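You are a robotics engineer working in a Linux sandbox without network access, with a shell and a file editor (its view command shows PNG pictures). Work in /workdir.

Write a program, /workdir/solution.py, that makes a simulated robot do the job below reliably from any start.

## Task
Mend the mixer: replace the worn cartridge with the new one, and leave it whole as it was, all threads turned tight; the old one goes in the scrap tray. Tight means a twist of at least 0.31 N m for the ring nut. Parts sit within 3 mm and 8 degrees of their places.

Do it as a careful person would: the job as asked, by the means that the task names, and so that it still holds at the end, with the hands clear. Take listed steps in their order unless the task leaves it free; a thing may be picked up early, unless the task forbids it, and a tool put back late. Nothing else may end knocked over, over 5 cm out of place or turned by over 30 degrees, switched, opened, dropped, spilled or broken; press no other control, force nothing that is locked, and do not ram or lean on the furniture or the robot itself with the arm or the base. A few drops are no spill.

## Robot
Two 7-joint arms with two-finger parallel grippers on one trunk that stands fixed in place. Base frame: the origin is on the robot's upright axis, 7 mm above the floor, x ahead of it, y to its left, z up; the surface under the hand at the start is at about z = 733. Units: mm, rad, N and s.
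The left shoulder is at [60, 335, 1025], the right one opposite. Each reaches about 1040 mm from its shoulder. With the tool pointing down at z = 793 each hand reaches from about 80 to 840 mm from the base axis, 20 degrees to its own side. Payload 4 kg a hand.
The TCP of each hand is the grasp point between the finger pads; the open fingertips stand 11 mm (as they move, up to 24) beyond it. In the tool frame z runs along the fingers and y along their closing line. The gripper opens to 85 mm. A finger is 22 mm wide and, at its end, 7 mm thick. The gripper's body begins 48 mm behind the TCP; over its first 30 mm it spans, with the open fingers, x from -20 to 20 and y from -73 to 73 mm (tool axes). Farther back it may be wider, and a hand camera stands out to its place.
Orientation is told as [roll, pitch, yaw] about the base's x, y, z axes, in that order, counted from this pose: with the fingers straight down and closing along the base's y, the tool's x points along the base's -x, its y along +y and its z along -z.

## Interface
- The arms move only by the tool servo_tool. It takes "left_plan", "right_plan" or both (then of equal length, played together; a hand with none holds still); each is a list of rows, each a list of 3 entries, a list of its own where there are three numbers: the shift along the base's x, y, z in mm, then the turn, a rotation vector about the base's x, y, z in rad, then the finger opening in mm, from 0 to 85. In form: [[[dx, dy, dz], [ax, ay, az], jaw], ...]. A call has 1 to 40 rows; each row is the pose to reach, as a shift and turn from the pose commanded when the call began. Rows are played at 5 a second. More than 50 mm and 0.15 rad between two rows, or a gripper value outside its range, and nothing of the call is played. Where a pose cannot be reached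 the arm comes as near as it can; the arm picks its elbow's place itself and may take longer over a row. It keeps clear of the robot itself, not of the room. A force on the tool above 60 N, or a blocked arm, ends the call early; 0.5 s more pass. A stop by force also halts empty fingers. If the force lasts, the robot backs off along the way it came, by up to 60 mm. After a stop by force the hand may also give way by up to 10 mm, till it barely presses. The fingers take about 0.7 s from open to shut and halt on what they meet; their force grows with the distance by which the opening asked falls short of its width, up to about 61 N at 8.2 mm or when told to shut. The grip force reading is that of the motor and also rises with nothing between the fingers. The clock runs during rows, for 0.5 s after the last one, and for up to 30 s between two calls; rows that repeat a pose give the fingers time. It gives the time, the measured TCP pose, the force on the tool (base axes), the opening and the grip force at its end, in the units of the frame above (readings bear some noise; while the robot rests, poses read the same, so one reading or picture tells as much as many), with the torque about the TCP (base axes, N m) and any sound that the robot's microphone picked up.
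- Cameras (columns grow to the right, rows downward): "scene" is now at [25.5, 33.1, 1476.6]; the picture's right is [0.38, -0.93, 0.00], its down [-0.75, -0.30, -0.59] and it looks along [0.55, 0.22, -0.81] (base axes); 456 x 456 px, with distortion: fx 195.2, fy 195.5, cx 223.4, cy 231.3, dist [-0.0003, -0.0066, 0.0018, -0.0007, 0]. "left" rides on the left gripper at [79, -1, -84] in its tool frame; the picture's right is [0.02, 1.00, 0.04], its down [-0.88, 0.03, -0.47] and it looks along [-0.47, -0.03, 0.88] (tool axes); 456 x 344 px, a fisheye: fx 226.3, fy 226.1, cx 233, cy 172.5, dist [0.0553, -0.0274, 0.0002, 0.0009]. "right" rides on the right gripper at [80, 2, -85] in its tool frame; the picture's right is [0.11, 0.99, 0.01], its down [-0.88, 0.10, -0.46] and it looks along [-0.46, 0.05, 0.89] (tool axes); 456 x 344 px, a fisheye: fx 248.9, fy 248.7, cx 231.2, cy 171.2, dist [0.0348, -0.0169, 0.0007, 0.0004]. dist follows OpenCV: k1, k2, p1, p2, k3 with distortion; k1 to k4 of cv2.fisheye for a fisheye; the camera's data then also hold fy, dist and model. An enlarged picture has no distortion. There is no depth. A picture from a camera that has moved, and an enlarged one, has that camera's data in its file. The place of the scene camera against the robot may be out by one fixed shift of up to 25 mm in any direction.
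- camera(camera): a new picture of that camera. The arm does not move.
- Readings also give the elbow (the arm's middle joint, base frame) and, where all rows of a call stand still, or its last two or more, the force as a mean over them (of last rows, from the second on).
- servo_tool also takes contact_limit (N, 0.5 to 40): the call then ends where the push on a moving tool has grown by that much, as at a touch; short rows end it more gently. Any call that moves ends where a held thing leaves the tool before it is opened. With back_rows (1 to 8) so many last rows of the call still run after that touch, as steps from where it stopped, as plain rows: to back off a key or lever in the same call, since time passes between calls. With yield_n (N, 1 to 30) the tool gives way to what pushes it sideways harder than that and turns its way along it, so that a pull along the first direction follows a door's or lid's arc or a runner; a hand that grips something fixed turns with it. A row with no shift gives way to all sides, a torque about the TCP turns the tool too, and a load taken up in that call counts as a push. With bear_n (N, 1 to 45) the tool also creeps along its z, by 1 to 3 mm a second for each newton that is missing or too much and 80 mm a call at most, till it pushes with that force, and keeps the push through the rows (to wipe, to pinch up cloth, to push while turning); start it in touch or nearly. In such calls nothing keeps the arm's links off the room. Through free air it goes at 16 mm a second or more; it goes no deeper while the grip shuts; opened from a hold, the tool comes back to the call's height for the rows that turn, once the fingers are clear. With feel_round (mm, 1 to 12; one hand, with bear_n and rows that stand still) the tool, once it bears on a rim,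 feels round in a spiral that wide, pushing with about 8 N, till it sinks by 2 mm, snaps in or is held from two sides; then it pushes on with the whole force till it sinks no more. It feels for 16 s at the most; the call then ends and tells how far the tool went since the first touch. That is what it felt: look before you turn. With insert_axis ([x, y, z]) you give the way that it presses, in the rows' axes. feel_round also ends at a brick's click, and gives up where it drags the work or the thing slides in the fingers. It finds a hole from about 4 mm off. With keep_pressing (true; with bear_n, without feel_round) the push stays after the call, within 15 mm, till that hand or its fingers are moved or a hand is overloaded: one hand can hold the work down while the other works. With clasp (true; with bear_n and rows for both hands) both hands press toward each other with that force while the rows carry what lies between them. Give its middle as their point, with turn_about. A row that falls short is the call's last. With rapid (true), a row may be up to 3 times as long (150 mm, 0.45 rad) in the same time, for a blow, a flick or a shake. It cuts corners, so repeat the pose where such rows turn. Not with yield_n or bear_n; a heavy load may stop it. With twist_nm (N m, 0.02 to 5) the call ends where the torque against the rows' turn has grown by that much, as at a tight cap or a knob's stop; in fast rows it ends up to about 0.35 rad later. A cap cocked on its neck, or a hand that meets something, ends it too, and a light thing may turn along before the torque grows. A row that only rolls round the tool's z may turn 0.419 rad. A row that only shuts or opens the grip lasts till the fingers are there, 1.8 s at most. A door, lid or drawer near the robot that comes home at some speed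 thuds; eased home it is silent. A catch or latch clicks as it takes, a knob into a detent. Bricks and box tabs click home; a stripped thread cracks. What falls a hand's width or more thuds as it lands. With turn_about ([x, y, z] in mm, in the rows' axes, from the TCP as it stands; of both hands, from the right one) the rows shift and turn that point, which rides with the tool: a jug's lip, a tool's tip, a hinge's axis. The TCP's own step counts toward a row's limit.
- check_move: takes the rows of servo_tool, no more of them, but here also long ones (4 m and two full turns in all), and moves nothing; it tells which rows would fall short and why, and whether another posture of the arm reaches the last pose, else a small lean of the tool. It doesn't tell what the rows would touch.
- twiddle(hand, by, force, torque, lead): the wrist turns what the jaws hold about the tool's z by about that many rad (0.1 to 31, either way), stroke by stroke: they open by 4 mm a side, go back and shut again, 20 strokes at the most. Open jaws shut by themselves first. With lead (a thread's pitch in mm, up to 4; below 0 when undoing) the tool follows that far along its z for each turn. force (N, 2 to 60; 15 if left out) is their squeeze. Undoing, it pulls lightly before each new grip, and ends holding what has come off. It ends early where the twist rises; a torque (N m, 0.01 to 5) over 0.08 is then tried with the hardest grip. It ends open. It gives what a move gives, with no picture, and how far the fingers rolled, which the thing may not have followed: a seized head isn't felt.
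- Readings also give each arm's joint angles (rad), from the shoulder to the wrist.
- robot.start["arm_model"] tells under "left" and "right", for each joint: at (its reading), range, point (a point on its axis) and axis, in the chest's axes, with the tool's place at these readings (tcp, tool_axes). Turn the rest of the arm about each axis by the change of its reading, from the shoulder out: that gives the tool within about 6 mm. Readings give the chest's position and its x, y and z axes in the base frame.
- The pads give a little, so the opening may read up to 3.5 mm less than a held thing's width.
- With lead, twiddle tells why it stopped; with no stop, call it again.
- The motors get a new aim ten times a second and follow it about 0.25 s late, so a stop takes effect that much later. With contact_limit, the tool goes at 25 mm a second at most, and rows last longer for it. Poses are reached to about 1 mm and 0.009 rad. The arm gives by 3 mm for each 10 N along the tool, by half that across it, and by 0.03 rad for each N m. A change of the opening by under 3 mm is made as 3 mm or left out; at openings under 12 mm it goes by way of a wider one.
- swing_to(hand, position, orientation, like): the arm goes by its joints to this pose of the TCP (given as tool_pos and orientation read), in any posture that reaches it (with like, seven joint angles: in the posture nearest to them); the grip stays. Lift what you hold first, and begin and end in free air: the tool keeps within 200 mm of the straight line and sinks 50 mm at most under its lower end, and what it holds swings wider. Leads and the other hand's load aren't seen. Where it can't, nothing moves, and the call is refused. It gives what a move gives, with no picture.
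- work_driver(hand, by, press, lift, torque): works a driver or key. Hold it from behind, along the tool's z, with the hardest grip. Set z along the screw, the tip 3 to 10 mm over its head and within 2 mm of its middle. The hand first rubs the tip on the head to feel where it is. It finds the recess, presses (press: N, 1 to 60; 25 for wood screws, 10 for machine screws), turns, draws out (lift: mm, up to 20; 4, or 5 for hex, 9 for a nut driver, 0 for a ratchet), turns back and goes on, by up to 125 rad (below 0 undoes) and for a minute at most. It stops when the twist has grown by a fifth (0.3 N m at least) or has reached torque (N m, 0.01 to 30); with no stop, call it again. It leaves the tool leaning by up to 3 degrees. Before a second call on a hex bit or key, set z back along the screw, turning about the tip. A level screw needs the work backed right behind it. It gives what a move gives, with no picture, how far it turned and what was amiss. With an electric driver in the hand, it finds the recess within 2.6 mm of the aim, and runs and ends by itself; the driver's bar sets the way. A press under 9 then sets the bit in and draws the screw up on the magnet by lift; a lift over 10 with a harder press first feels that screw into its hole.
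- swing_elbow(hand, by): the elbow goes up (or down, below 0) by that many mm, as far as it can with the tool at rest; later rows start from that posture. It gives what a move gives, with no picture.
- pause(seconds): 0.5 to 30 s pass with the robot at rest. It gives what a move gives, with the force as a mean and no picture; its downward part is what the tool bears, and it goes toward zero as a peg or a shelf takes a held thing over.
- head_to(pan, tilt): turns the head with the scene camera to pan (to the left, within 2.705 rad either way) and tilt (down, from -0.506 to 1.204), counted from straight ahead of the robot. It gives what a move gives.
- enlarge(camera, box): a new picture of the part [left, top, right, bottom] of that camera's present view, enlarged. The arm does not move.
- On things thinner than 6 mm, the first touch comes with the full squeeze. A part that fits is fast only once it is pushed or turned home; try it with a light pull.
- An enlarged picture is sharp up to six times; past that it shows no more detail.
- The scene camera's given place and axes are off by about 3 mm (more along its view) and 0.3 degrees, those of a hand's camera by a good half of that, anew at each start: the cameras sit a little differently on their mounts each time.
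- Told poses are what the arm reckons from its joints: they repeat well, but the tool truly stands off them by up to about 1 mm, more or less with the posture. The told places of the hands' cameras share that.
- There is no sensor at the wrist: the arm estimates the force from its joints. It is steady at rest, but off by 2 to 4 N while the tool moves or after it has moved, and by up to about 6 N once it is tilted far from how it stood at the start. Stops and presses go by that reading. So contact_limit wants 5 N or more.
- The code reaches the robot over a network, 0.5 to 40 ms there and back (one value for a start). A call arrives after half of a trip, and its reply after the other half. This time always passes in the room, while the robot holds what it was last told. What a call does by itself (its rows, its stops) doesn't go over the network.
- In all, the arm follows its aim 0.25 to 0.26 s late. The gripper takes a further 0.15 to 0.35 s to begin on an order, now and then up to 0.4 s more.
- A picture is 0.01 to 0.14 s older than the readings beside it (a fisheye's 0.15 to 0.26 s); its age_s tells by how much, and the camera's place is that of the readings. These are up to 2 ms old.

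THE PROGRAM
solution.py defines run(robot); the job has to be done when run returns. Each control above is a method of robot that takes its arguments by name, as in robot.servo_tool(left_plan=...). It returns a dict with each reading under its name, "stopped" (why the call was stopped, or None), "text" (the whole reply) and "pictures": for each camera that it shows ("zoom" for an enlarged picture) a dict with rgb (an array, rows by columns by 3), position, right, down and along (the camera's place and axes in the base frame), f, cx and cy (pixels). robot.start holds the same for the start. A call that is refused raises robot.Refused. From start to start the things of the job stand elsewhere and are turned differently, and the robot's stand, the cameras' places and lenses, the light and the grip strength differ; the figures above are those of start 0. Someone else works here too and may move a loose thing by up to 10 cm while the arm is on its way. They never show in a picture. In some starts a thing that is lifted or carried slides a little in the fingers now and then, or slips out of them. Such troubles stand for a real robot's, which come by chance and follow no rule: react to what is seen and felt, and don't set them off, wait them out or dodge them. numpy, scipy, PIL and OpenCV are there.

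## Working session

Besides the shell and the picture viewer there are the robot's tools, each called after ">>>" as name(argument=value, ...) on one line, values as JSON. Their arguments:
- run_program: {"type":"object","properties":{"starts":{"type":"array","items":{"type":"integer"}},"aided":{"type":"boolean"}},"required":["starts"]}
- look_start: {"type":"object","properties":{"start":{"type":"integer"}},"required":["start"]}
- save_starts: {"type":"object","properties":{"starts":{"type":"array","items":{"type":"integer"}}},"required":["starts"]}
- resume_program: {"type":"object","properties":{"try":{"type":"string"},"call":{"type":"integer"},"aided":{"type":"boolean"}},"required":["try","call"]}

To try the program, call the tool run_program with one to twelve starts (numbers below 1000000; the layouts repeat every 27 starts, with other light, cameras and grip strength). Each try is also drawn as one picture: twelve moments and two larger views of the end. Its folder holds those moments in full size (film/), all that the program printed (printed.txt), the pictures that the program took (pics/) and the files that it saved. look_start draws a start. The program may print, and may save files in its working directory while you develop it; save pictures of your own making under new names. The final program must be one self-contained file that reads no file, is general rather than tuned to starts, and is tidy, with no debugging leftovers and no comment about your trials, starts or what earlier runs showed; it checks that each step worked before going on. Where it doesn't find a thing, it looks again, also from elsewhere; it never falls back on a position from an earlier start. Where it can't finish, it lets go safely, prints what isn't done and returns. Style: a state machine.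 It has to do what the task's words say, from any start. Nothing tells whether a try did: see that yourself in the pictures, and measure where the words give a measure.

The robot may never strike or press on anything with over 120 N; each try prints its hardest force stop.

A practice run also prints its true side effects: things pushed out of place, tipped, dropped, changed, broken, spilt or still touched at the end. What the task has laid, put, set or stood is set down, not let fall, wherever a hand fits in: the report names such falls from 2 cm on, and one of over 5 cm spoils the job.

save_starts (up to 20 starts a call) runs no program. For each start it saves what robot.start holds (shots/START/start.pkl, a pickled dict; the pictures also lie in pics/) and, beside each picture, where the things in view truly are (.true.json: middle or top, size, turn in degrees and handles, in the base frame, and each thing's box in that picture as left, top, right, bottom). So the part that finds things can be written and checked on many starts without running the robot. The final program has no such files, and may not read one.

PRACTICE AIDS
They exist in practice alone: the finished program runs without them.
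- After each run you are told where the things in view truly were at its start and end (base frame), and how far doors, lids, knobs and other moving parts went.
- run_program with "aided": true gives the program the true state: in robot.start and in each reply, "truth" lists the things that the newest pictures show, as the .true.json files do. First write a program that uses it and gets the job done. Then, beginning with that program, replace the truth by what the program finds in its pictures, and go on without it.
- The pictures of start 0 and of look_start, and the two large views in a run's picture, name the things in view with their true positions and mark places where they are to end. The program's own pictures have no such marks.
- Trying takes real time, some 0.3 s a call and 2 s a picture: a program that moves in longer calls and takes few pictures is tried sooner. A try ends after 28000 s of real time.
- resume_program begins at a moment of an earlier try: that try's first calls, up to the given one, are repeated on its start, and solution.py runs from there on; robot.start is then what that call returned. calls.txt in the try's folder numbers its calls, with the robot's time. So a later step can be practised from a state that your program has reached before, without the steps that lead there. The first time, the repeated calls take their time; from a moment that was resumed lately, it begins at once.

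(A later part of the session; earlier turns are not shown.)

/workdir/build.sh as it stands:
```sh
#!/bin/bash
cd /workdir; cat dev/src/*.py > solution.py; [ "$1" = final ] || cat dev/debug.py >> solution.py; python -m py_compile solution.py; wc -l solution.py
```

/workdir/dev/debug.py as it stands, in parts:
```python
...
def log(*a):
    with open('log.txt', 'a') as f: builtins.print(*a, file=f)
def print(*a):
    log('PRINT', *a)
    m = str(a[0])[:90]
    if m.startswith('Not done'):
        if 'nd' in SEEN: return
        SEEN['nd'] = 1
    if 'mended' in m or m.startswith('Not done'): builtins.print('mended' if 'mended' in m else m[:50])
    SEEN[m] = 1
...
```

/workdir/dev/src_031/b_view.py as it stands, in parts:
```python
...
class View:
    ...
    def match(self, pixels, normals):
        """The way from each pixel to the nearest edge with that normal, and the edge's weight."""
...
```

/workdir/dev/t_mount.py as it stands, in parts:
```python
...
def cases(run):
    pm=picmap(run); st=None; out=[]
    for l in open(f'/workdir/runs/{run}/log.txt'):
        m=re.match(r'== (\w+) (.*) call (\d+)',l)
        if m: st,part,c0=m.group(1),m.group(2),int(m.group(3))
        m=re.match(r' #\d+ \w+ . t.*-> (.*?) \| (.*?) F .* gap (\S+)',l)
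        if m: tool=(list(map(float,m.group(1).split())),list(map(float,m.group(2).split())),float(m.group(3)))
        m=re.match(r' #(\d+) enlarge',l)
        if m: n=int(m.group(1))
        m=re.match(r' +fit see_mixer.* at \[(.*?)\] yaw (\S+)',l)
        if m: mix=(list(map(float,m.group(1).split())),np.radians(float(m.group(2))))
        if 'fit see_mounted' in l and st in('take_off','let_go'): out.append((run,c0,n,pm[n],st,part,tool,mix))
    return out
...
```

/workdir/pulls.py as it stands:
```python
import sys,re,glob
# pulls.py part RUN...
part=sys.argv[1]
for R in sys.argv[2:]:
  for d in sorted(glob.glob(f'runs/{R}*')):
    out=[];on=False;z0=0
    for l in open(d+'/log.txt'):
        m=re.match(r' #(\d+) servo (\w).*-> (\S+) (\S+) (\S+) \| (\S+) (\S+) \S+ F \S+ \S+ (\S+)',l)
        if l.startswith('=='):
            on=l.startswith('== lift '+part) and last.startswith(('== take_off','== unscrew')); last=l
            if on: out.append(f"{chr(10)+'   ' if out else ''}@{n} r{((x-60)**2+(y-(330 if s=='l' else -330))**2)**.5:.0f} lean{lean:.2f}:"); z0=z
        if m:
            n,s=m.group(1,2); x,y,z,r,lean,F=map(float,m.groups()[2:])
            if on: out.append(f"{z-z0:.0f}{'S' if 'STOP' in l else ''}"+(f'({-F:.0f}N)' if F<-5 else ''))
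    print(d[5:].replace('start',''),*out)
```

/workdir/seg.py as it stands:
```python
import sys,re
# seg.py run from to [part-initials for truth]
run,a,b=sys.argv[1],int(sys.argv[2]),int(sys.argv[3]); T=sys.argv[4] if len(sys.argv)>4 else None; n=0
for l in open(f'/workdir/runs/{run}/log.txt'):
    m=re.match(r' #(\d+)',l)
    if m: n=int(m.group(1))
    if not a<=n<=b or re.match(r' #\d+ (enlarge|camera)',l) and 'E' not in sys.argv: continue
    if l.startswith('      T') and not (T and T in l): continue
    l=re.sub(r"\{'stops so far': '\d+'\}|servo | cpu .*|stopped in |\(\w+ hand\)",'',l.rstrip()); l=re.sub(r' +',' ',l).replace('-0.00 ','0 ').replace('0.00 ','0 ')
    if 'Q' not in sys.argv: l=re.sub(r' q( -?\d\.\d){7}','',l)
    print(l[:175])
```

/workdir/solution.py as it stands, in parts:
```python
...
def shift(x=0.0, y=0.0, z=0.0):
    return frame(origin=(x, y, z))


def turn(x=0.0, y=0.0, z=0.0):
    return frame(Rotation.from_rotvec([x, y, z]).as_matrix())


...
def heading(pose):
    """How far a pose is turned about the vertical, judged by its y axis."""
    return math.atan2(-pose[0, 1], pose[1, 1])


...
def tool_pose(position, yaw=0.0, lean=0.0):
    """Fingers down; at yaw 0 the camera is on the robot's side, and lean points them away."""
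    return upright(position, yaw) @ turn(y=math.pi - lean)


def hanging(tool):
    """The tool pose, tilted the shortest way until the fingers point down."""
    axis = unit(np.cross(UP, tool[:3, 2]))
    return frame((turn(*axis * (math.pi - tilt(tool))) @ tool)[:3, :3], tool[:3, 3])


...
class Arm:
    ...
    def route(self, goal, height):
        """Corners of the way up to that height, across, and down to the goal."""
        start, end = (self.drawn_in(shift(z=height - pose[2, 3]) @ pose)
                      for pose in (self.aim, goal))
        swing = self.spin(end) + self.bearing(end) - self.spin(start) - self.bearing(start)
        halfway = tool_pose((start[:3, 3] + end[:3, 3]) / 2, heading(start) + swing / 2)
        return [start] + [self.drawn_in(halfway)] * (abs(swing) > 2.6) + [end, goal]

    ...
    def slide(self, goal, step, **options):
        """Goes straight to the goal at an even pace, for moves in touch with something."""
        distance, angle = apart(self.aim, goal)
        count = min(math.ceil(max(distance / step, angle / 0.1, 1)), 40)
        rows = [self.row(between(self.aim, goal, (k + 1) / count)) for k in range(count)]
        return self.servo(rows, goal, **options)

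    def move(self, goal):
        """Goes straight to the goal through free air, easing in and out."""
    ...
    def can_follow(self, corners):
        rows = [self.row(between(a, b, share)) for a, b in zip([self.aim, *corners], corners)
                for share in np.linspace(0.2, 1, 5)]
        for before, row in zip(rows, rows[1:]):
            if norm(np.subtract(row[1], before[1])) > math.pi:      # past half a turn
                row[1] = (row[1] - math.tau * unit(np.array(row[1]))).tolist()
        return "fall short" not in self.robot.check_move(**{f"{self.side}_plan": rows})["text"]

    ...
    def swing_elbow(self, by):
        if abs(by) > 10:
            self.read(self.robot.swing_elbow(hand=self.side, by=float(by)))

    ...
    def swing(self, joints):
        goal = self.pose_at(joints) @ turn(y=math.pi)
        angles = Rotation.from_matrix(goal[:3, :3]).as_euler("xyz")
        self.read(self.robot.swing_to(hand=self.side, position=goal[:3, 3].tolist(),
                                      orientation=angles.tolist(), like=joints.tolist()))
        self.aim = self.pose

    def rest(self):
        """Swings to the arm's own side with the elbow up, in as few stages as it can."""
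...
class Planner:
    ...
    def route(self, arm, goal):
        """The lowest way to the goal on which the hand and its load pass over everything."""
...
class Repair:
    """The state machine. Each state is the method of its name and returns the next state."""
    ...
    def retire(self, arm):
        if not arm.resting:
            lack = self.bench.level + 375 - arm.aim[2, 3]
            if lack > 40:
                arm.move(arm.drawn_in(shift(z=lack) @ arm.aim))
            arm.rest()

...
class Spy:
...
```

>>> run_program(starts=[82,111,120,121,135,136,137,138,139,140,141,143], aided=true)

```text
start 82: the program ran to its end; ended at 737 s after 456 calls; force stops 0; side effects: none; picture: runs/033_start82/film.png
truly, at the start (base frame, mm): new cartridge middle [731.0, 19.0, 783.0], turned -36.0 degrees; mixer lever middle [691.0, 154.0, 880.0], turned -87.0 degrees; dome cover middle [692.0, 124.0, 852.0], turned -87.0 degrees; scrap tray top [699.0, -256.0, 752.0], turned -137.0 degrees
truly, at the end (base frame, mm): new cartridge middle [693.0, 122.0, 853.0], turned -87.0 degrees; stop ring middle [693.0, 124.0, 868.0], turned -87.0 degrees; mixer lever middle [691.0, 154.0, 880.0], turned -87.0 degrees; ring nut middle [692.0, 124.0, 850.0], turned -136.0 degrees; dome cover middle [692.0, 124.0, 852.0], turned -87.0 degrees; worn cartridge middle [698.0, -254.0, 787.0], turned -103.0 degrees; scrap tray top [699.0, -256.0, 752.0], turned -137.0 degrees
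mended

start 111: the program ran to its end; ended at 719 s after 453 calls; force stops 0; side effects: none; picture: runs/033_start111/film.png
truly, at the start (base frame, mm): new cartridge middle [571.0, -33.0, 778.0], turned 13.0 degrees; mixer lever middle [701.0, 96.0, 874.0], turned -96.0 degrees; dome cover middle [698.0, 66.0, 847.0], turned -96.0 degrees; scrap tray top [581.0, -167.0, 747.0], turned -170.0 degrees; scrap tray middle [581.0, -167.0, 756.0], turned -170.0 degrees
truly, at the end (base frame, mm): new cartridge middle [698.0, 65.0, 848.0], turned -96.0 degrees; stop ring middle [698.0, 66.0, 863.0], turned -96.0 degrees; mixer lever middle [702.0, 96.0, 875.0], turned -96.0 degrees; ring nut middle [698.0, 66.0, 845.0], turned 132.0 degrees; dome cover middle [698.0, 66.0, 847.0], turned -96.0 degrees; worn cartridge middle [576.0, -166.0, 782.0], turned -72.0 degrees; scrap tray top [581.0, -167.0, 747.0], turned -170.0 degrees
mended

start 120: the program ran to its end; ended at 612 s after 388 calls; force stops 0; side effects: none; picture: runs/033_start120/film.png
truly, at the start (base frame, mm): new cartridge middle [659.0, 69.0, 768.0], turned -136.0 degrees; mixer lever middle [694.0, 225.0, 864.0], turned -88.0 degrees; dome cover middle [696.0, 195.0, 837.0], turned -88.0 degrees; scrap tray top [708.0, -160.0, 737.0], turned -53.0 degrees
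truly, at the end (base frame, mm): new cartridge middle [695.0, 194.0, 838.0], turned -88.0 degrees; mixer lever middle [694.0, 225.0, 864.0], turned -88.0 degrees; ring nut middle [696.0, 195.0, 835.0], turned -149.0 degrees; dome cover middle [696.0, 195.0, 837.0], turned -88.0 degrees; worn cartridge middle [709.0, -161.0, 772.0], turned -87.0 degrees; scrap tray top [708.0, -160.0, 737.0], turned -53.0 degrees
mended

start 121: the program ran to its end; ended at 778 s after 475 calls; force stops 0; side effects: none; picture: runs/033_start121/film.png
truly, at the start (base frame, mm): new cartridge middle [637.0, 19.0, 765.0], turned -86.0 degrees; mixer lever middle [631.0, 169.0, 861.0], turned -96.0 degrees; dome cover middle [628.0, 139.0, 834.0], turned -96.0 degrees; scrap tray top [698.0, -135.0, 734.0], turned -119.0 degrees; scrap tray middle [698.0, -135.0, 744.0], turned -119.0 degrees
truly, at the end (base frame, mm): new cartridge middle [628.0, 138.0, 835.0], turned -96.0 degrees; stop ring middle [628.0, 139.0, 850.0], turned -97.0 degrees; mixer lever middle [631.0, 169.0, 861.0], turned -96.0 degrees; ring nut middle [628.0, 139.0, 831.0], turned -130.0 degrees; dome cover middle [628.0, 139.0, 834.0], turned -96.0 degrees; worn cartridge middle [699.0, -137.0, 769.0], turned -96.0 degrees; scrap tray top [698.0, -135.0, 734.0], turned -119.0 degrees
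mended

start 135: the program ran to its end; ended at 743 s after 451 calls; force stops 0; side effects: none; picture: runs/033_start135/film.png
truly, at the start (base frame, mm): new cartridge middle [726.0, 388.0, 769.0], turned -31.0 degrees; mixer lever middle [646.0, 460.0, 868.0], turned -84.0 degrees; dome cover middle [649.0, 429.0, 840.0], turned -84.0 degrees; scrap tray top [511.0, 220.0, 737.0], turned -85.0 degrees
truly, at the end (base frame, mm): new cartridge middle [650.0, 427.0, 841.0], turned -84.0 degrees; stop ring middle [650.0, 428.0, 857.0], turned -84.0 degrees; mixer lever middle [622.0, -167.0, 748.0], turned -124.0 degrees; dome cover middle [649.0, 429.0, 840.0], turned -84.0 degrees; worn cartridge middle [511.0, 218.0, 773.0], turned -84.0 degrees; scrap tray top [511.0, 220.0, 737.0], turned -85.0 degrees; scrap tray middle [511.0, 220.0, 746.0], turned -85.0 degrees
Not done: putting the lever on the mixer (now not

start 136: the program ran to its end; ended at 690 s after 427 calls; force stops 0; side effects: none; picture: runs/033_start136/film.png
truly, at the start (base frame, mm): new cartridge middle [731.0, 19.0, 783.0], turned -36.0 degrees; mixer lever middle [691.0, 154.0, 879.0], turned -87.0 degrees; dome cover middle [692.0, 124.0, 852.0], turned -87.0 degrees; scrap tray top [699.0, -256.0, 752.0], turned -137.0 degrees; scrap tray middle [699.0, -256.0, 762.0], turned -137.0 degrees
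truly, at the end (base frame, mm): new cartridge middle [693.0, 122.0, 853.0], turned -87.0 degrees; stop ring middle [693.0, 124.0, 868.0], turned -87.0 degrees; mixer lever middle [691.0, 154.0, 880.0], turned -87.0 degrees; dome cover middle [692.0, 124.0, 852.0], turned -87.0 degrees; worn cartridge middle [701.0, -258.0, 787.0], turned -103.0 degrees; scrap tray top [699.0, -256.0, 752.0], turned -137.0 degrees
mended

start 137: the program ran to its end; ended at 601 s after 383 calls; force stops 0; side effects: none; picture: runs/033_start137/film.png
truly, at the start (base frame, mm): new cartridge middle [595.0, 191.0, 784.0], turned -109.0 degrees; mixer lever middle [695.0, 291.0, 884.0], turned -91.0 degrees; dome cover middle [694.0, 260.0, 856.0], turned -91.0 degrees; scrap tray top [695.0, -48.0, 752.0], turned -85.0 degrees
truly, at the end (base frame, mm): mixer lever middle [695.0, 291.0, 884.0], turned -92.0 degrees; dome cover middle [694.0, 260.0, 856.0], turned -92.0 degrees; worn cartridge middle [697.0, -50.0, 788.0], turned -92.0 degrees; scrap tray top [695.0, -49.0, 752.0], turned -85.0 degrees
mended

start 138: the program ran to its end; ended at 626 s after 390 calls; force stops 0; side effects: none; picture: runs/033_start138/film.png
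truly, at the start (base frame, mm): new cartridge middle [571.0, -33.0, 778.0], turned 13.0 degrees; mixer lever middle [701.0, 96.0, 874.0], turned -96.0 degrees; dome cover middle [698.0, 66.0, 847.0], turned -96.0 degrees; scrap tray top [581.0, -167.0, 747.0], turned -170.0 degrees; scrap tray middle [581.0, -167.0, 756.0], turned -170.0 degrees
truly, at the end (base frame, mm): new cartridge middle [698.0, 65.0, 848.0], turned -96.0 degrees; stop ring middle [698.0, 66.0, 863.0], turned -96.0 degrees; mixer lever middle [701.0, 96.0, 875.0], turned -96.0 degrees; dome cover middle [698.0, 66.0, 847.0], turned -96.0 degrees; worn cartridge middle [582.0, -169.0, 782.0], turned -111.0 degrees; scrap tray top [581.0, -167.0, 747.0], turned -170.0 degrees
mended

start 139: the program ran to its end; ended at 639 s after 401 calls; force stops 0; side effects: none; picture: runs/033_start139/film.png
truly, at the start (base frame, mm): new cartridge middle [698.0, 134.0, 779.0], turned 69.0 degrees; mixer lever middle [600.0, 260.0, 874.0], turned -91.0 degrees; dome cover middle [600.0, 230.0, 847.0], turned -91.0 degrees; scrap tray top [642.0, 12.0, 748.0], turned -172.0 degrees
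truly, at the end (base frame, mm): new cartridge middle [599.0, 229.0, 848.0], turned -91.0 degrees; stop ring middle [600.0, 230.0, 863.0], turned -90.0 degrees; mixer lever middle [600.0, 260.0, 874.0], turned -91.0 degrees; ring nut middle [600.0, 230.0, 845.0], turned -130.0 degrees; dome cover middle [600.0, 230.0, 847.0], turned -91.0 degrees; worn cartridge middle [643.0, 10.0, 783.0], turned -135.0 degrees; scrap tray top [642.0, 12.0, 748.0], turned -172.0 degrees
mended

start 140: the program ran to its end; ended at 737 s after 463 calls; force stops 0; side effects: none; picture: runs/033_start140/film.png
truly, at the start (base frame, mm): new cartridge middle [501.0, 117.0, 770.0], turned -125.0 degrees; mixer lever middle [638.0, 78.0, 867.0], turned -95.0 degrees; dome cover middle [635.0, 48.0, 839.0], turned -95.0 degrees; scrap tray top [511.0, -147.0, 739.0], turned 48.0 degrees; scrap tray middle [511.0, -147.0, 749.0], turned 48.0 degrees
truly, at the end (base frame, mm): new cartridge middle [635.0, 46.0, 840.0], turned -95.0 degrees; stop ring middle [636.0, 47.0, 855.0], turned -95.0 degrees; mixer lever middle [638.0, 78.0, 867.0], turned -95.0 degrees; ring nut middle [635.0, 48.0, 837.0], turned 85.0 degrees; dome cover middle [635.0, 48.0, 839.0], turned -95.0 degrees; worn cartridge middle [512.0, -149.0, 774.0], turned -125.0 degrees; scrap tray top [511.0, -147.0, 739.0], turned 48.0 degrees
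mended

start 141: the program ran to its end; ended at 600 s after 375 calls; force stops 0; side effects: none; picture: runs/033_start141/film.png
truly, at the start (base frame, mm): mixer lever middle [628.0, -72.0, 870.0], turned -84.0 degrees; dome cover middle [632.0, -103.0, 842.0], turned -84.0 degrees; scrap tray top [692.0, -292.0, 738.0], turned -44.0 degrees; scrap tray middle [692.0, -292.0, 747.0], turned -44.0 degrees
truly, at the end (base frame, mm): new cartridge middle [632.0, -104.0, 843.0], turned -84.0 degrees; mixer lever middle [629.0, -72.0, 870.0], turned -84.0 degrees; dome cover middle [632.0, -103.0, 842.0], turned -84.0 degrees; worn cartridge middle [693.0, -293.0, 774.0], turned -131.0 degrees; scrap tray top [692.0, -292.0, 738.0], turned -44.0 degrees
mended

start 143: the program ran to its end; ended at 628 s after 406 calls; force stops 0; side effects: none; picture: runs/033_start143/film.png
truly, at the start (base frame, mm): new cartridge middle [511.0, 18.0, 772.0], turned -30.0 degrees; mixer lever middle [726.0, 202.0, 868.0], turned -97.0 degrees; dome cover middle [723.0, 171.0, 841.0], turned -97.0 degrees; scrap tray top [766.0, -161.0, 740.0], turned -125.0 degrees
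truly, at the end (base frame, mm): mixer lever middle [727.0, 202.0, 869.0], turned -97.0 degrees; dome cover middle [723.0, 171.0, 841.0], turned -97.0 degrees; worn cartridge middle [766.0, -162.0, 776.0], turned -97.0 degrees; scrap tray top [766.0, -161.0, 740.0], turned -125.0 degrees
mended
```

```bash
cd /workdir && python story.py 033 | cut -c1-900; python pulls.py worn 033 | cut -c1-250 | grep -A1 "_82\|_111\|_121\|_140\|_136"; grep "^==\|stance\|PRINT Set" runs/033_start135/log.txt | sed -n '/pick_up lever/,$p' | sed 's/ t .*//' | head -70
```

```text
033_start111 [LIFT: ~ sits too tight for this grip@168] Tz0.65
033_start120 Tz0.66
033_start121 [PARK: stopped in row 9 (left hand): held thing left tool; @144] insp@155(340,70,737, 180) HAND@176 Tz0.63
033_start135 [PICK_UP: ~ is not seen where it should be@221] insp@236(503,664,740, 0) Tz0.72 [FIT: stopped in row 6 (left hand): held thing left tool; c@369] insp@384(384,364,748, 180) HAND@405 [SEPARATE: left hand out of reach, approached as far as arm@420] [PARK: left hand out of reach, approached as far as arm can@428] " " " " " " " " [WITHDRAW: left hand out of reach, approached as far as arm@450]
033_start136 [SCRAP: ~ cannot be put in scrap tray as it is held@164] Tz0.61
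033_start137 Tz0.66
033_start138 Tz0.61
033_start139 Tz0.67
033_start140 [FIT: stopped in row 13 (left hand): held thing left tool; @239] insp@250(524,67,741, 180) HAND@272 Tz0.64
033_start141 Tz0.62
033_start143 Tz0.69
033_start82 [LIFT: ~ sits too tight for this grip@155] [PICK_UP: ~ is not seen where it should be@266] insp@280(467,122,754, 0) Tz0.79
033_111 @168 r682 lean0.60: 0S 0 0(8N) 0(10N) 0(15N) 0(18N) 0(22N) 0(25N) 0(27N) 0(27N) 0(27N) 0 0 0(8N) 1(11N) 1(14N) 1(18N) 1(21N) 1(24N) 1(26N) 1(27N) 1(27N) 1 
   @203 r675 lean1.05: 0S 0 0(7N) 0(10N) 0(15N) 1(17N) 1(20N) 1(20N) 1(20N) 1(21N) 1(21N) 1(21N) 1 2 2(9N) 2(14N) 2(18N) 2(22N) 2(31N) 3(34N) 5(36N) 40 40 46
--
033_121 @216 r599 lean0.14: 0S 0 4(10N) 5(12N) 9(10N) 12(10N) 16(8N) 19(6N) 26 27 30 33 33 46
033_135 @146 r596 lean0.15: 5S 5 5(6N) 7(8N) 11(9N) 13(10N) 16(10N) 21(8N) 26(5N) 28 31 33 28 43
033_136 @150 r658 lean0.45: 0S 0(6N) 2(12N) 5(13N) 7(14N) 14(14N) 20(7N) 26 28 30 34 38 46
033_137 @158 r634 lean0.30: 2S 1 4(6N) 7(6N) 10(6N) 13(6N) 18 20 25 27 30 33 32 44
--
033_140 @156 r636 lean0.29: 0S 0 2(11N) 5(13N) 7(13N) 11(12N) 26 26 28 31 34 37 46
033_141 @156 r613 lean0.15: 0S 0(6N) 0(11N) 0(18N) 1(22N) 4(23N) 6(23N) 9(24N) 13(23N) 15(23N) 33 34 47
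--
033_82 @155 r657 lean0.45: 0S 0(5N) 0(13N) 0(16N) 0(21N) 0(25N) 0(25N) 0(27N) 1(27N) 1(27N) 1(27N) 1 1 1(8N) 1(12N) 1(17N) 1(20N) 1(21N) 1(22N) 1(22N) 1(22N) 2(23N) 2 
   @190 r650 lean0.90: 0S 0(7N) 0(16N) 0(21N) 0(26N) 0(30N) 0(35N) 1(39N) 3(39N) 7(41N) 41 41 46
== pick_up lever call 356
== lift lever call 367
== choose lever call 369
== fit lever call 369
PRINT Setback in FIT: stopped in row 6 (left hand): the held thing left the tool; the commanded pose is now the measured one
== recover lever call 372
== find lever call 375
    stance 1 sup 0.70 footing [368. 362. 733.] centre [352. 365. 747.] tilt 179
== inspect lever call 384
    stance 2 sup 0.72 footing [352. 365. 733.] centre [353. 366. 748.] tilt 179
== pick_up lever call 392
== lift lever call 403
== choose lever call 405
== hand_over lever call 405
== separate lever call 420
PRINT Setback in SEPARATE: left hand out of reach, approached as far as the arm can
== recover lever call 426
== choose lever call 428
== park lever call 428
PRINT Setback in PARK: left hand out of reach, approached as far as the arm can
== recover lever call 429
== park lever call 431
PRINT Setback in PARK: left hand out of reach, approached as far as the arm can
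== recover lever call 432
== choose lever call 434
== park lever call 434
PRINT Setback in PARK: left hand out of reach, approached as far as the arm can
== recover lever call 435
== choose lever call 436
== park lever call 436
PRINT Setback in PARK: left hand out of reach, approached as far as the arm can
== recover lever call 437
== park lever call 438
PRINT Setback in PARK: left hand out of reach, approached as far as the arm can
== recover lever call 439
== choose lever call 440
== park lever call 440
PRINT Setback in PARK: left hand out of reach, approached as far as the arm can
== recover lever call 441
== choose lever call 442
== park lever call 442
PRINT Setback in PARK: left hand out of reach, approached as far as the arm can
== recover lever call 443
== park lever call 444
PRINT Setback in PARK: left hand out of reach, approached as far as the arm can
== recover lever call 445
== choose lever call 446
== park lever call 446
PRINT Setback in PARK: left hand out of reach, approached as far as the arm can
== give_up lever call 447
== park lever call 447
== withdraw lever call 450
PRINT Setback in WITHDRAW: left hand out of reach, approached as far as the arm can
```

```bash
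cd /workdir && python seg.py 033_start135 384 432 "T mixer lever" Q | grep -v "fit see\|likelier" | sed 's/F .* gap/gap/' | cut -c1-200; grep "#42[1-6]" runs/033_start135/log.txt | grep -o "{.*" ; echo; python seg.py 033_start136 160 190 "T worn" | grep -v "fit see\|likelier" | sed 's/F .* gap/gap/' | cut -c1-200
```

```text
 stance 1 sup 0.70 footing [368. 362. 733.] centre [352. 365. 747.] tilt 179
== inspect lever call 384 t 620.3
 #386 l t631.7 13x[-277.7 -91.9 0.0|0 0 0.19|85] -> 361.1 336.5 1073.0 | -0.003 -0.002 1.860 gap 85.0 q 1.4 -0.2 1.2 1.8 0.2 1.4 1.1
 #387 l t634.6 11x[-0.0 -0.2 -255.4|0 0 0.00|85] -> 360.7 335.8 816.8 | -0.003 0.000 1.860 gap 85.0 q 0.6 0.5 0.9 2.3 -0.8 0.6 2.1
 #390 l t638.5 16x[-3.4 29.4 0.3|0 0 1.40|85] -> 358.2 365.6 817.8 | 0.002 0.000 -3.021 gap 85.0 q 0.7 0.7 1.3 2.3 -1.0 0.9 1.1
 #391 l t642.2 16x[-3.8 29.4 -0.2|0 0 1.40|85] -> 353.6 395.1 817.3 | 0.003 0.002 -1.625 gap 85.0 q 0.7 0.9 1.5 2.3 -1.1 1.1 -0.0
 stance 2 sup 0.72 footing [352. 365. 733.] centre [353. 366. 748.] tilt 179
== pick_up lever call 392 t 642.2
 #394 l t653.3 7x[-0.9 -29.2 0.0|0 0 -0.54|68] -> 352.8 366.0 817.0 | 0.000 -0.002 -2.159 gap 68.2 q 0.8 0.8 1.4 2.3 -1.1 1.0 0.4
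 #395 l t654.5 3x[0.0 -0.1 -6.0|0 0 -0.00|68] -> 352.8 365.9 811.6 | 0.000 -0.001 -2.157 gap 68.2 q 0.8 0.9 1.4 2.3 -1.1 1.0 0.4
 #397 l t657.8 3x[-0.0 0.5 -5.0|0 0 -0.01|68] -> 352.9 366.0 806.4 | 0.000 -0.002 -2.168 gap 68.2 q 0.8 0.9 1.4 2.3 -1.1 1.0 0.4
 #398 l t658.9 3x[-0.0 0.2 -10.7|0 0 -0.00|68] {'contact_limit': 10} -> 352.8 366.3 795.3 | -0.002 -0.003 -2.174 gap 68.2 q 0.7 0.9 1.4 2.4 -1.2 1.0 0
 #400 l t661.8 3x[0.0 0.0 -5.0|0 0 0.00|68] -> 353.0 366.2 790.8 | -0.002 -0.001 -2.174 gap 68.2 q 0.7 0.9 1.4 2.4 -1.2 1.0 0.5
 #401 l t663.2 4x[-0.1 0.1 -19.1|0 0 0.00|68] {'contact_limit': 10} -> 353.1 366.4 770.7 | -0.002 -0.003 -2.174 gap 68.2 q 0.7 0.9 1.3 2.4 -1.3 1.0 0.5
 #403 l t666.9 2x[0.0 0.0 0.0|0 0 0.00|0] -> 353.2 366.1 771.1 | -0.002 -0.003 -2.169 gap 52.1 q 0.7 0.9 1.3 2.4 -1.3 1.0 0.5
== lift lever call 403 t 666.9
 #404 l t668.9 7x[0.0 0.0 40.0|0 0 0.00|0] -> 353.2 367.0 811.2 | -0.002 -0.003 -2.169 gap 52.1 q 0.8 0.9 1.4 2.3 -1.1 1.0 0.4
 T mixer lever [384.0, 364.0, 788.0] 176.0 180 [773.0, 804.0]
 slid [ 0.4 -0.1 0.4] [-1. 1. -0.]
== choose lever call 405 t 668.9
== hand_over lever call 405 t 668.9
 T mixer lever [384.0, 364.0, 789.0] 176.0 180 [773.0, 805.0]
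 #407 l t671.0 6x[0.0 0.0 71.8|0 0 0.00|0] -> 352.7 366.5 883.4 | 0.000 0.002 -2.169 gap 52.1 q 0.9 0.7 1.6 2.3 -0.8 1.1 0.2
 T mixer lever [384.0, 364.0, 861.0] 176.0 180 [845.0, 876.0]
 #408 l t677.2 28x[106.9 -333.8 0.0|0 0 -2.54|0] -> 460.1 32.6 882.8 | -0.001 0.000 1.574 gap 52.1 q 1.2 0.7 0.9 1.6 -0.6 1.1 1.5
 T mixer lever [433.0, 17.0, 860.0] 30.0 180 [844.0, 875.0]
 #410 l t681.4 18x[-0.2 0.0 0.3|-1.57 0 -0.00|0] -> 459.8 32.4 883.3 | -0.583 1.565 0.990 gap 52.1 q 0.3 1.2 0.5 2.0 -1.7 2.0 3.1
 T mixer lever [432.0, 9.0, 898.0] 0.0 90 [847.0, 950.0]
 #412 r t684.9 14x[15.3 318.8 0.0|0 0 -1.20|85] -> 459.9 -219.7 1083.4 | 0.000 0.004 -3.138 gap 85.0 q 0.5 0.2 0.3 1.5 -0.1 1.4 -0.2
 #413 r t687.2 9x[0.1 -0.2 -200.6|0 0 -0.00|85] -> 459.5 -220.5 881.5 | 0.000 -0.002 -3.140 gap 85.0 q 0.5 0.5 0.3 1.9 -0.2 0.8 -0.1
 #415 r t691.4 18x[0.2 0.2 0.5|1.57 0 -0.00|85] -> 460.2 -220.1 883.1 | -1.572 -0.002 -3.138 gap 85.0 q -0.6 1.2 -0.2 1.8 -1.0 1.5 1.3
 #416 r t693.6 8x[-0.1 170.1 -0.3|0 0 -0.00|85] -> 459.7 -49.1 882.6 | -1.572 -0.002 -3.138 gap 85.0 q -0.4 1.2 -0.4 1.9 -1.3 1.2 1.5
 #418 r t696.2 3x[-1.2 4.4 0.5|0 0 -0.00|85] -> 458.5 -44.7 883.6 | -1.572 -0.002 -3.138 gap 85.0 q -0.4 1.2 -0.4 1.9 -1.3 1.2 1.5
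 #419 r t698.5 9x[0.1 44.8 -0.3|0 0 -0.00|85] {'contact_limit': 12} -> 458.7 -0.0 883.0 | -1.572 -0.002 3.136 gap 85.0 q -0.3 1.2 -0.5 1.9 -1.4 1.1 1.5
 #420 r t700.8 2x[0.0 0.0 0.0|0 0 0.00|0] -> 458.9 -0.4 882.6 | -1.567 0.000 3.137 gap 52.1 q -0.3 1.2 -0.5 1.9 -1.4 1.1 1.5
== separate lever call 420 t 700.8
 #421 l t702.5 2x[0.0 0.0 0.0|0 0 0.00|85] -> 459.6 32.7 883.7 | -0.511 1.566 1.061 gap 85.0 q 0.3 1.2 0.5 2.0 -1.7 2.0 3.1
 T mixer lever [432.0, 9.0, 898.0] 0.0 90 [847.0, 949.0]
 #422 l t703.5 8x[-0.3 150.0 0.7|0 0 0.00|85] -> 461.2 50.5 884.3 | 1.148 1.569 2.720 gap 85.0 q 0.3 1.2 0.5 2.0 -1.7 2.1 3.1 {'left hand out of reach
 #423 r t704.6 3x[0.0 -50.0 0.0|0 0 0.00|0] -> 458.7 -50.3 882.3 | -1.567 0.002 3.137 gap 52.1 q -0.4 1.2 -0.4 1.9 -1.3 1.2 1.5
 T mixer lever [432.0, -41.0, 898.0] 0.0 90 [846.0, 949.0]
 #424 l t708.5 16x[0.0 0.0 0.0|1.57 0 -0.00|85] -> 461.7 50.8 885.1 | 0.000 -0.007 1.581 gap 85.0 q 1.2 0.8 1.1 1.6 -0.8 1.2 1.6
 T mixer lever [432.0, -42.0, 898.0] 0.0 90 [847.0, 950.0]
 #425 r t716.9 16x[0.0 0.0 0.0|-1.57 0 -0.00|0] -> 462.8 -60.1 882.7 | -0.054 0.003 3.133 gap 52.1 q 0.1 0.7 -0.7 1.6 0.5 1.0 -1.0
 T mixer lever [436.0, -44.0, 874.0] -31.0 4 [856.0, 893.0]
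 #426 l t718.0 10x[0.0 0.0 223.2|0 0 0.00|85] -> 462.7 63.1 904.2 | 0.007 0.017 1.588 gap 85.0 q 1.2 0.8 1.1 1.6 -0.8 1.2 1.6 {'left hand out of reac
 T mixer lever [437.0, -43.0, 882.0] -30.0 5 [862.0, 901.0]
PRINT Setback in SEPARATE: left hand out of reach, approached as far as the arm can
== recover lever call 426 t 718.0
 #427 r t718.9 2x[0.0 0.0 0.0|0 0 0.00|0] -> 463.7 -60.0 889.8 | -0.077 0.014 3.133 gap 52.1 q 0.1 0.7 -0.8 1.6 0.5 1.0 -1.0
 #428 r t720.1 4x[0.0 -0.0 40.0|0 0 0.00|0] -> 462.0 -61.0 905.8 | -0.051 0.002 3.132 gap 52.1 q 0.1 0.7 -0.8 1.6 0.5 1.0 -1.0 {'right hand out of re
 T mixer lever [435.0, -45.0, 898.0] -31.0 3 [879.0, 916.0]
== choose lever call 428 t 720.1
== park lever call 428 t 720.1
 #429 l t721.1 9x[0.0 0.0 203.3|0 0 0.00|85] -> 462.7 63.3 930.3 | 0.005 0.023 1.588 gap 85.0 q 1.2 0.7 1.2 1.6 -0.7 1.3 1.6 {'left hand out of reach
 T mixer lever [437.0, -42.0, 908.0] -31.0 5 [888.0, 927.0]
PRINT Setback in PARK: left hand out of reach, approached as far as the arm can
== recover lever call 429 t 721.1
 #430 r t722.0 2x[0.0 0.0 0.0|0 0 0.00|0] -> 463.8 -59.5 915.6 | -0.077 0.014 3.133 gap 52.1 q 0.1 0.6 -0.8 1.6 0.5 1.0 -1.0
 T mixer lever [437.0, -43.0, 907.0] -31.0 5 [888.0, 927.0]
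 #431 r t723.6 5x[-0.1 -2.0 40.0|0 0 0.00|0] -> 460.7 -62.9 942.5 | -0.035 -0.002 3.133 gap 52.1 q 0.1 0.6 -0.8 1.5 0.5 1.2 -1.0
 T mixer lever [434.0, -46.0, 934.0] -31.0 3 [916.0, 952.0]
== park lever call 431 t 723.6
 #432 l t724.8 8x[0.0 0.0 177.2|0 0 0.00|85] -> 462.8 62.6 972.2 | 0.005 0.019 1.588 gap 85.0 q 1.3 0.7 1.2 1.5 -0.7 1.4 1.6 {'left hand out of reach
 T mixer lever [436.0, -44.0, 947.0] -31.0 5 [928.0, 966.0]
PRINT Setback in PARK: left hand out of reach, approached as far as the arm can
== recover lever call 432 t 724.8
{'left hand out of reach, approached as far as the arm can': 'row 2 (row 2: joint 6, 7 at its end (1 is at the shoulder); short by 19.0 mm and 0.0 rad)'}
{'left hand out of reach, approached as far as the arm can': 'row 3 (row 3: the arm would meet the other arm; short by 32.0 mm and 0.0 rad)'}

 #160 l t269.0 3x[0.3 -0.2 3.0|0 0 -0.00|0] -> 687.0 132.1 909.3 | 0.000 0.449 2.157 gap 22.4
 T worn cartridge [692.0, 123.0, 883.0] -87.0 0 [848.0, 919.0]
 #161 l t270.2 3x[0.2 -0.2 3.0|0 0 0.00|0] -> 687.0 131.8 912.8 | 0.003 0.443 2.157 gap 22.4
 T worn cartridge [692.0, 123.0, 887.0] -87.0 0 [851.0, 922.0]
 #162 l t270.9 1x[-0.3 0.2 3.5|0 -0.01 0.00|0] -> 686.5 132.9 917.0 | -0.003 0.450 2.156 gap 22.4
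 T worn cartridge [692.0, 124.0, 891.0] -87.0 0 [856.0, 926.0]
 #163 l t272.0 3x[0.6 0.1 12.3|0 0 0.00|0] -> 687.0 132.0 925.1 | -0.003 0.450 2.154 gap 22.4
 T worn cartridge [692.0, 123.0, 899.0] -87.0 0 [864.0, 935.0]
 slid [ 0.1 0.1 -0.2] [-0. -1. -0.]
== choose worn cartridge call 164 t 272.0
== scrap worn cartridge call 164 t 272.0
 T worn cartridge [692.0, 123.0, 899.0] -87.0 0 [864.0, 934.0]
 #166 l t273.7 3x[0.0 0.0 12.0|0 0 0.00|0] -> 687.3 132.0 937.5 | -0.003 0.450 2.154 gap 22.4
 T worn cartridge [692.0, 123.0, 912.0] -87.0 0 [876.0, 947.0]
 #167 l t277.1 14x[-76.2 -313.8 -0.2|0 0 0.26|0] -> 611.4 -181.6 937.0 | 0.005 0.449 2.424 gap 22.4
 T worn cartridge [618.0, -189.0, 911.0] -72.0 0 [876.0, 946.0]
 #168 l t278.6 5x[-0.1 -0.1 -39.1|0 0 -0.00|0] -> 611.3 -182.2 897.8 | 0.005 0.449 2.424 gap 22.4
 T worn cartridge [618.0, -190.0, 872.0] -72.0 0 [836.0, 907.0]
PRINT Setback in SCRAP: the worn cartridge cannot be put in the scrap tray as it is held
== recover worn cartridge call 169 t 278.6
 #170 l t279.7 2x[0.0 0.0 0.0|0 0 0.00|0] -> 611.4 -182.3 898.2 | 0.005 0.449 2.424 gap 22.4
 T worn cartridge [618.0, -190.0, 872.0] -72.0 0 [837.0, 907.0]
 #171 l t281.5 6x[-16.5 14.8 46.0|0 0 0.00|0] -> 594.7 -166.7 943.8 | 0.000 0.447 2.415 gap 22.4
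 T worn cartridge [602.0, -174.0, 918.0] -72.0 0 [882.0, 953.0]
== choose worn cartridge call 171 t 281.5
== park worn cartridge call 171 t 281.5
 #173 l t283.6 7x[-101.7 93.4 0.0|0 0 -0.00|0] -> 492.5 -73.6 943.7 | 0.000 0.447 2.415 gap 22.4
 T worn cartridge [499.0, -81.0, 918.0] -72.0 0 [882.0, 953.0]
 #174 l t285.5 7x[0.3 -0.1 -110.2|0 0 -0.00|0] -> 493.1 -73.6 833.6 | 0.000 0.447 2.415 gap 22.4
 T worn cartridge [500.0, -81.0, 808.0] -72.0 0 [772.0, 843.0]
 slid [-0.1 0.2 -0. ] [-0. -1. -0.]
 #176 l t287.1 3x[-0.2 -0.1 -14.2|0 0 -0.00|0] -> 492.5 -73.9 819.5 | 0.000 0.447 2.415 gap 22.4
 T worn cartridge [499.0, -81.0, 794.0] -72.0 0 [758.0, 829.0]
 #177 l t288.9 5x[0.2 0.0 -17.3|0 0 -0.00|0] {'contact_limit': 6.0} -> 493.2 -74.6 808.7 | 0.005 0.456 2.410 gap 22.4 STOP row 5 : the force on the tool
 T worn cartridge [500.0, -82.0, 783.0] -73.0 0 [747.0, 818.0]
 #178 l t290.2 2x[0.0 0.0 0.0|0 0 0.00|39] -> 493.2 -74.6 808.7 | 0.005 0.456 2.410 gap 38.8
 #179 l t292.0 6x[-16.6 15.3 46.0|0 0 0.00|39] -> 477.0 -58.7 855.0 | 0.003 0.457 2.410 gap 38.8
== choose worn cartridge call 180 t 292.0
== pick_up worn cartridge call 180 t 292.0
 #181 l t298.2 12x[0.0 0.0 267.1|0 0 0.00|39] -> 476.3 -58.7 1121.6 | 0.005 0.456 2.410 gap 38.8
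 #182 swing l t302.3 -> 444.3 538.5 1082.9 | 0.000 0.000 -0.942 gap 38.8
 #184 r t308.5 28x[56.6 457.6 0.0|0 0.01 -2.47|39] -> 500.6 -81.1 1083.0 | 0.002 -0.002 1.866 gap 39.2
 #185 r t311.0 10x[0.2 0.2 -229.7|0 0 -0.00|39] -> 501.2 -81.3 853.4 | 0.002 -0.002 1.867 gap 39.2
 #187 r t314.4 3x[-1.0 -0.1 -5.0|0 0 0.00|39] -> 500.3 -80.9 848.7 | 0.002 -0.002 1.867 gap 39.2
 #188 r t315.5 3x[-0.1 -0.1 -13.7|0 0 0.00|39] {'contact_limit': 10} -> 499.5 -81.3 834.3 | -0.002 0.001 1.866 gap 39.2
 #190 r t318.7 3x[0.0 0.0 -5.0|0 0 0.00|39] -> 499.8 -80.9 829.7 | -0.005 0.002 1.867 gap 39.2
```

```bash
cd /workdir && cat > hands.py <<'EOF'
import re,glob,sys
for d in sorted(sum((glob.glob(f'runs/{r}*/log.txt') for r in sys.argv[1:]),[])):
    on=False; out=[]
    for l in open(d):
        if l.startswith('=='):
            on=l.startswith(('== hand_over','== separate'))
            if l.startswith('== hand_over'): out.append('\n '+d[5:-8].replace('start','')+' '+l.split()[2][:4]+':')
        m=re.match(r' #(\d+) servo (\w) .*?\[(.*?)\|(.*?)\|.* q ((?:\S+ ){7})',l)
        if on and m:
            sh=[float(x) for x in m.group(3).split()]; r=float(m.group(4).split()[0])
            if (abs(r)>1 and (r<0)==(m.group(2)=='l')) or abs(abs(sh[1])-150)<0.5: out.append(m.group(2)+('<' if abs(r)<1 else '')+'('+m.group(5).strip()+')'+('!' if 'reach' in l else ''))
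    if out: print(*out,end='')
EOF
python hands.py 02 03
```

```text
 024_1 worn: 
 024_1 new: 
 024_1 dome: 
 024_1 dome: 
 024_1 dome: 
 024_1 leve:
 024_2 worn: 
 024_2 worn: 
 024_2 new:
 026_29 new:
 026_33 new: 
 026_33 new: 
 026_33 new: 
 026_33 new:
 027_54 leve: l(-0.8 1.9 -1.4 1.9 0.4 0.4 1.6) r(-0.6 1.2 -0.3 1.8 -1.0 1.5 1.3) l<(-1.1 1.9 -1.4 1.8 0.3 0.9 1.6) 
 027_54 dome: l(-0.3 1.2 -0.3 1.9 -1.4 1.3 3.1) r(-1.1 1.6 -1.0 1.8 -0.3 1.0 0.6) l<(-0.5 1.2 -0.2 1.8 -1.1 1.5 2.9) 
 027_54 ring: l(-0.8 2.0 -1.7 1.9 1.0 0.7 1.0) r(-1.1 1.6 -1.1 1.8 -0.3 1.0 0.6)
 027_55 leve: l(-0.8 1.7 -1.2 1.9 -0.4 0.5 2.3) r(-0.6 1.1 -0.2 1.8 -1.0 1.5 1.3) l<(-1.0 1.6 -1.1 1.8 -0.3 0.9 2.2)
 027_56 leve: l(-0.8 1.9 -1.4 1.9 0.4 0.4 1.5) r(-0.6 1.1 -0.2 1.8 -1.0 1.5 1.3) l<(-1.1 1.9 -1.5 1.8 0.3 0.9 1.6) 
 027_56 stop: r(-1.1 1.5 -1.0 1.8 -0.3 1.0 0.7) 
 027_56 dome: l(-0.8 1.6 -1.2 1.9 -0.5 0.5 2.4) r(-1.1 1.5 -1.0 1.8 -0.3 1.0 0.7) l<(-1.0 1.5 -1.0 1.8 -0.4 0.9 2.3) 
 027_56 new: r(-1.1 1.5 -1.0 1.8 -0.3 1.0 0.7)
 027_57 dome: l(-0.7 1.6 -1.1 1.9 -0.6 0.5 2.4) r(-0.6 1.2 -0.2 1.8 -1.0 1.5 1.3) l<(-1.0 1.5 -1.0 1.8 -0.5 0.9 2.3) 
 027_57 ring: l(-0.8 2.0 -1.5 1.9 0.7 0.5 1.3) r(-1.1 1.5 -1.0 1.8 -0.3 1.0 0.7) l<(-1.1 2.0 -1.5 1.8 0.5 0.9 1.5) 
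 027_57 new: r(-0.6 1.2 -0.2 1.8 -1.0 1.5 1.3)
 027_58 dome: l(-0.8 1.8 -1.3 1.9 0.0 0.4 1.9) r(-0.6 1.1 -0.2 1.8 -1.0 1.5 1.3) l<(-1.1 1.7 -1.3 1.8 0.1 0.8 1.8) 
 027_58 new: r(-1.1 1.5 -1.0 1.8 -0.3 1.0 0.6)
 027_59 leve: l(-1.1 1.5 -1.0 1.8 -0.4 1.0 0.7) 
 027_59 dome: l(-0.8 1.8 -1.3 1.9 -0.2 0.4 2.1) r(-0.6 1.2 -0.2 1.8 -1.0 1.5 1.3) l<(-1.1 1.6 -1.2 1.8 -0.2 0.8 2.1) 
 027_59 ring: l(-0.8 2.1 -1.6 1.9 0.8 0.6 1.2) r(-1.1 1.6 -1.0 1.8 -0.3 1.0 0.6) l<(-1.1 2.0 -1.5 1.8 0.4 0.9 1.6)
 027_60 leve: r(-0.8 2.1 -1.6 1.9 0.8 0.6 1.2) l(-1.1 1.6 -1.1 1.8 -0.3 1.0 0.6) r<(-1.1 2.0 -1.5 1.8 0.4 0.9 1.5)
 027_62 leve: l(-1.1 1.6 -1.0 1.8 -0.3 1.0 0.6) 
 027_62 dome: l(-0.8 1.8 -1.3 1.9 -0.2 0.4 2.1) r(-0.6 1.2 -0.2 1.8 -1.0 1.5 1.3) l<(-1.1 1.6 -1.2 1.8 -0.2 0.8 2.1)
 027_65 leve: l(-0.8 1.7 -1.2 1.9 -0.5 0.5 2.3) r(-0.6 1.2 -0.2 1.8 -1.0 1.5 1.3) l<(-1.0 1.5 -1.0 1.8 -0.4 0.9 2.3) 
 027_65 dome: l(-0.8 1.9 -1.3 1.9 -0.2 0.5 2.2) r(-1.1 1.6 -1.0 1.8 -0.3 1.0 0.6)
 027_66 leve: l(-1.1 1.6 -1.0 1.8 -0.3 1.0 0.6) 
 027_66 ring: l(-0.8 2.1 -1.6 1.9 0.8 0.6 1.2) r(-0.6 1.2 -0.2 1.8 -1.0 1.5 1.3) l<(-1.1 2.0 -1.5 1.8 0.4 0.9 1.5)
 027_67 leve: l(-0.8 1.8 -1.3 1.9 -0.1 0.4 2.1) r(-0.6 1.2 -0.3 1.8 -1.0 1.5 1.3) l<(-1.1 1.7 -1.2 1.8 -0.1 0.8 2.0) 
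 027_67 dome: l(-0.8 1.7 -1.1 1.9 -0.5 0.5 2.4) r(-1.1 1.6 -1.1 1.8 -0.3 1.0 0.6) l<(-1.0 1.5 -1.0 1.8 -0.4 0.9 2.3) 
 027_67 new: r(-1.1 1.6 -1.1 1.8 -0.3 1.0 0.6)
 028_82 new: r(-0.6 1.1 -0.2 1.8 -1.0 1.5 1.3) 
 028_82 leve: l(-0.1 1.1 -0.1 2.0 -1.5 1.4 3.1) r(-1.1 1.5 -1.0 1.8 -0.4 1.0 0.7) l<(-0.4 1.1 0.0 1.9 -1.2 1.6 3.0)
 031_108 new: r(-0.6 1.2 -0.2 1.8 -1.0 1.5 1.3)
 031_116 leve: l(0.3 1.2 0.5 2.0 -1.7 2.0 3.1) r(-1.1 1.6 -1.0 1.8 -0.3 1.0 0.6) l<(0.3 1.2 0.5 2.0 -1.7 2.0 3.1)!
 032_114 leve: r(-0.8 1.9 -1.4 1.9 0.1 0.4 1.8) l(-0.6 1.2 -0.2 1.8 -1.0 1.5 1.3) r<(-1.1 1.8 -1.3 1.8 0.1 0.8 1.8) 
 032_114 leve: r(-0.8 1.9 -1.4 1.9 0.2 0.4 1.7) l(-1.1 1.6 -1.1 1.8 -0.3 1.0 0.6) r<(-1.1 1.8 -1.4 1.8 0.2 0.8 1.7)
 033_121 ring: l(-0.8 2.1 -1.6 1.9 0.9 0.6 1.1) r(-0.6 1.2 -0.2 1.8 -1.0 1.5 1.3) l<(-1.1 2.0 -1.5 1.8 0.4 0.9 1.5)
 033_135 leve: l(0.3 1.2 0.5 2.0 -1.7 2.0 3.1) r(-0.6 1.2 -0.2 1.8 -1.0 1.5 1.3) l<(0.3 1.2 0.5 2.0 -1.7 2.1 3.1)!
 033_140 ring: l(-0.8 2.1 -1.6 1.9 0.9 0.6 1.1) r(-0.6 1.2 -0.2 1.8 -1.0 1.5 1.3) l<(-1.1 2.0 -1.5 1.8 0.5 0.9 1.5)
```

```bash
cd /workdir && ./build.sh && cat >> solution.py <<'EOF'

def run(robot):
    global SPY
    SPY = Spy(robot); R = Repair(SPY)
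    for a in R.arms: a.move(tool_pose((470, a.pose[1, 3], 1100), heading(a.pose), 0))
    for a in R.arms: a.rest()
    for a in R.arms:
        o = a.outward
        offer = shift(460, 33 * o, 960) @ turn(x=-o * math.pi / 2) @ tool_pose((0, 0, 0), o * math.pi / 2)
        for sign in (1, -1, 0):
            try:
                a.swing(np.array([-0.5, 0.3, 0, 1.38, 0, 1.46, 0.0]))
                a.swing(np.array([-0.5, 0.3, 0, 1.38, 0, 1.46, 1.7 * sign] if sign else [0.4, 0.5, 1.1, 1.38, -0.4, 1.46, 1.0]))
                for c in a.route(hanging(offer), 1083): a.move(c)
                q0 = np.round(a.joints, 1)
                if not sign: a.swing_elbow(300)
                q1 = np.round(a.joints, 1)
                ok = a.can_follow([offer, offer @ shift(z=-150)])
                a.move(offer); q2 = np.round(a.joints, 1)
                s = a.slide(offer @ shift(z=-150), 20)
                builtins.print(a.side, sign, ok, q0, q1 if not sign else '', q2, np.round(a.joints, 1), s)
                a.slide(hanging(a.aim), 20)
            except Exception as e: builtins.print(a.side, sign, e)
            a.resting = False; R.retire(a)
EOF
```

```text
2136 solution.py
```

>>> run_program(starts=[0], aided=true)

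```text
start 0: the program ran to its end; ended at 221 s after 74 calls; force stops 0; side effects: none; picture: runs/034_start0/film.png
truly, at the start (base frame, mm): new cartridge middle [726.0, 388.0, 769.0], turned -31.0 degrees; mixer lever middle [646.0, 460.0, 868.0], turned -84.0 degrees; dome cover middle [649.0, 429.0, 840.0], turned -84.0 degrees; scrap tray top [511.0, 220.0, 737.0], turned -85.0 degrees; scrap tray middle [511.0, 220.0, 746.0], turned -85.0 degrees
truly, at the end (base frame, mm): new cartridge middle [726.0, 388.0, 769.0], turned -31.0 degrees; mixer lever middle [646.0, 460.0, 868.0], turned -84.0 degrees; dome cover middle [649.0, 429.0, 840.0], turned -84.0 degrees; scrap tray top [511.0, 220.0, 737.0], turned -85.0 degrees
left 1 True [ 0.4  0.6 -0.4  1.4  0.2  1.2  0.8]  [-0.8  1.6 -1.3  2.  -0.6  0.4  2.3] [-1.1  1.4 -1.1  1.9 -0.4  0.9  2.2] None
left -1 True [ 0.2  0.7 -0.8  1.4  0.5  1.3  0.5]  [-0.8  1.8 -1.5  2.   0.3  0.4  1.5] [-1.1  1.8 -1.5  1.9  0.3  0.8  1.5] None
left 0 True [ 1.   0.6  0.6  1.5 -0.3  1.2  1.2] [ 0.9  0.5  0.4  1.5 -0.2  1.2  1.1] [-0.3  1.  -0.3  2.  -1.4  1.3  2.9] [-0.5  1.  -0.2  1.9 -1.1  1.5  2.8] None
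right 1 True [ 0.4  0.6 -0.4  1.4  0.2  1.2  0.8]  [-0.8  1.5 -1.3  2.  -0.6  0.4  2.3] [-1.   1.4 -1.1  1.9 -0.5  0.9  2.2] None
right -1 True [ 0.2  0.7 -0.8  1.4  0.5  1.3  0.5]  [-0.8  1.8 -1.5  2.   0.3  0.4  1.5] [-1.1  1.8 -1.5  1.9  0.3  0.8  1.5] None
right 0 True [ 1.   0.6  0.6  1.5 -0.3  1.2  1.2] [ 0.9  0.5  0.4  1.5 -0.2  1.2  1.1] [-0.3  1.  -0.3  2.  -1.4  1.3  2.9] [-0.5  1.  -0.2  1.9 -1.1  1.5  2.8] None
```

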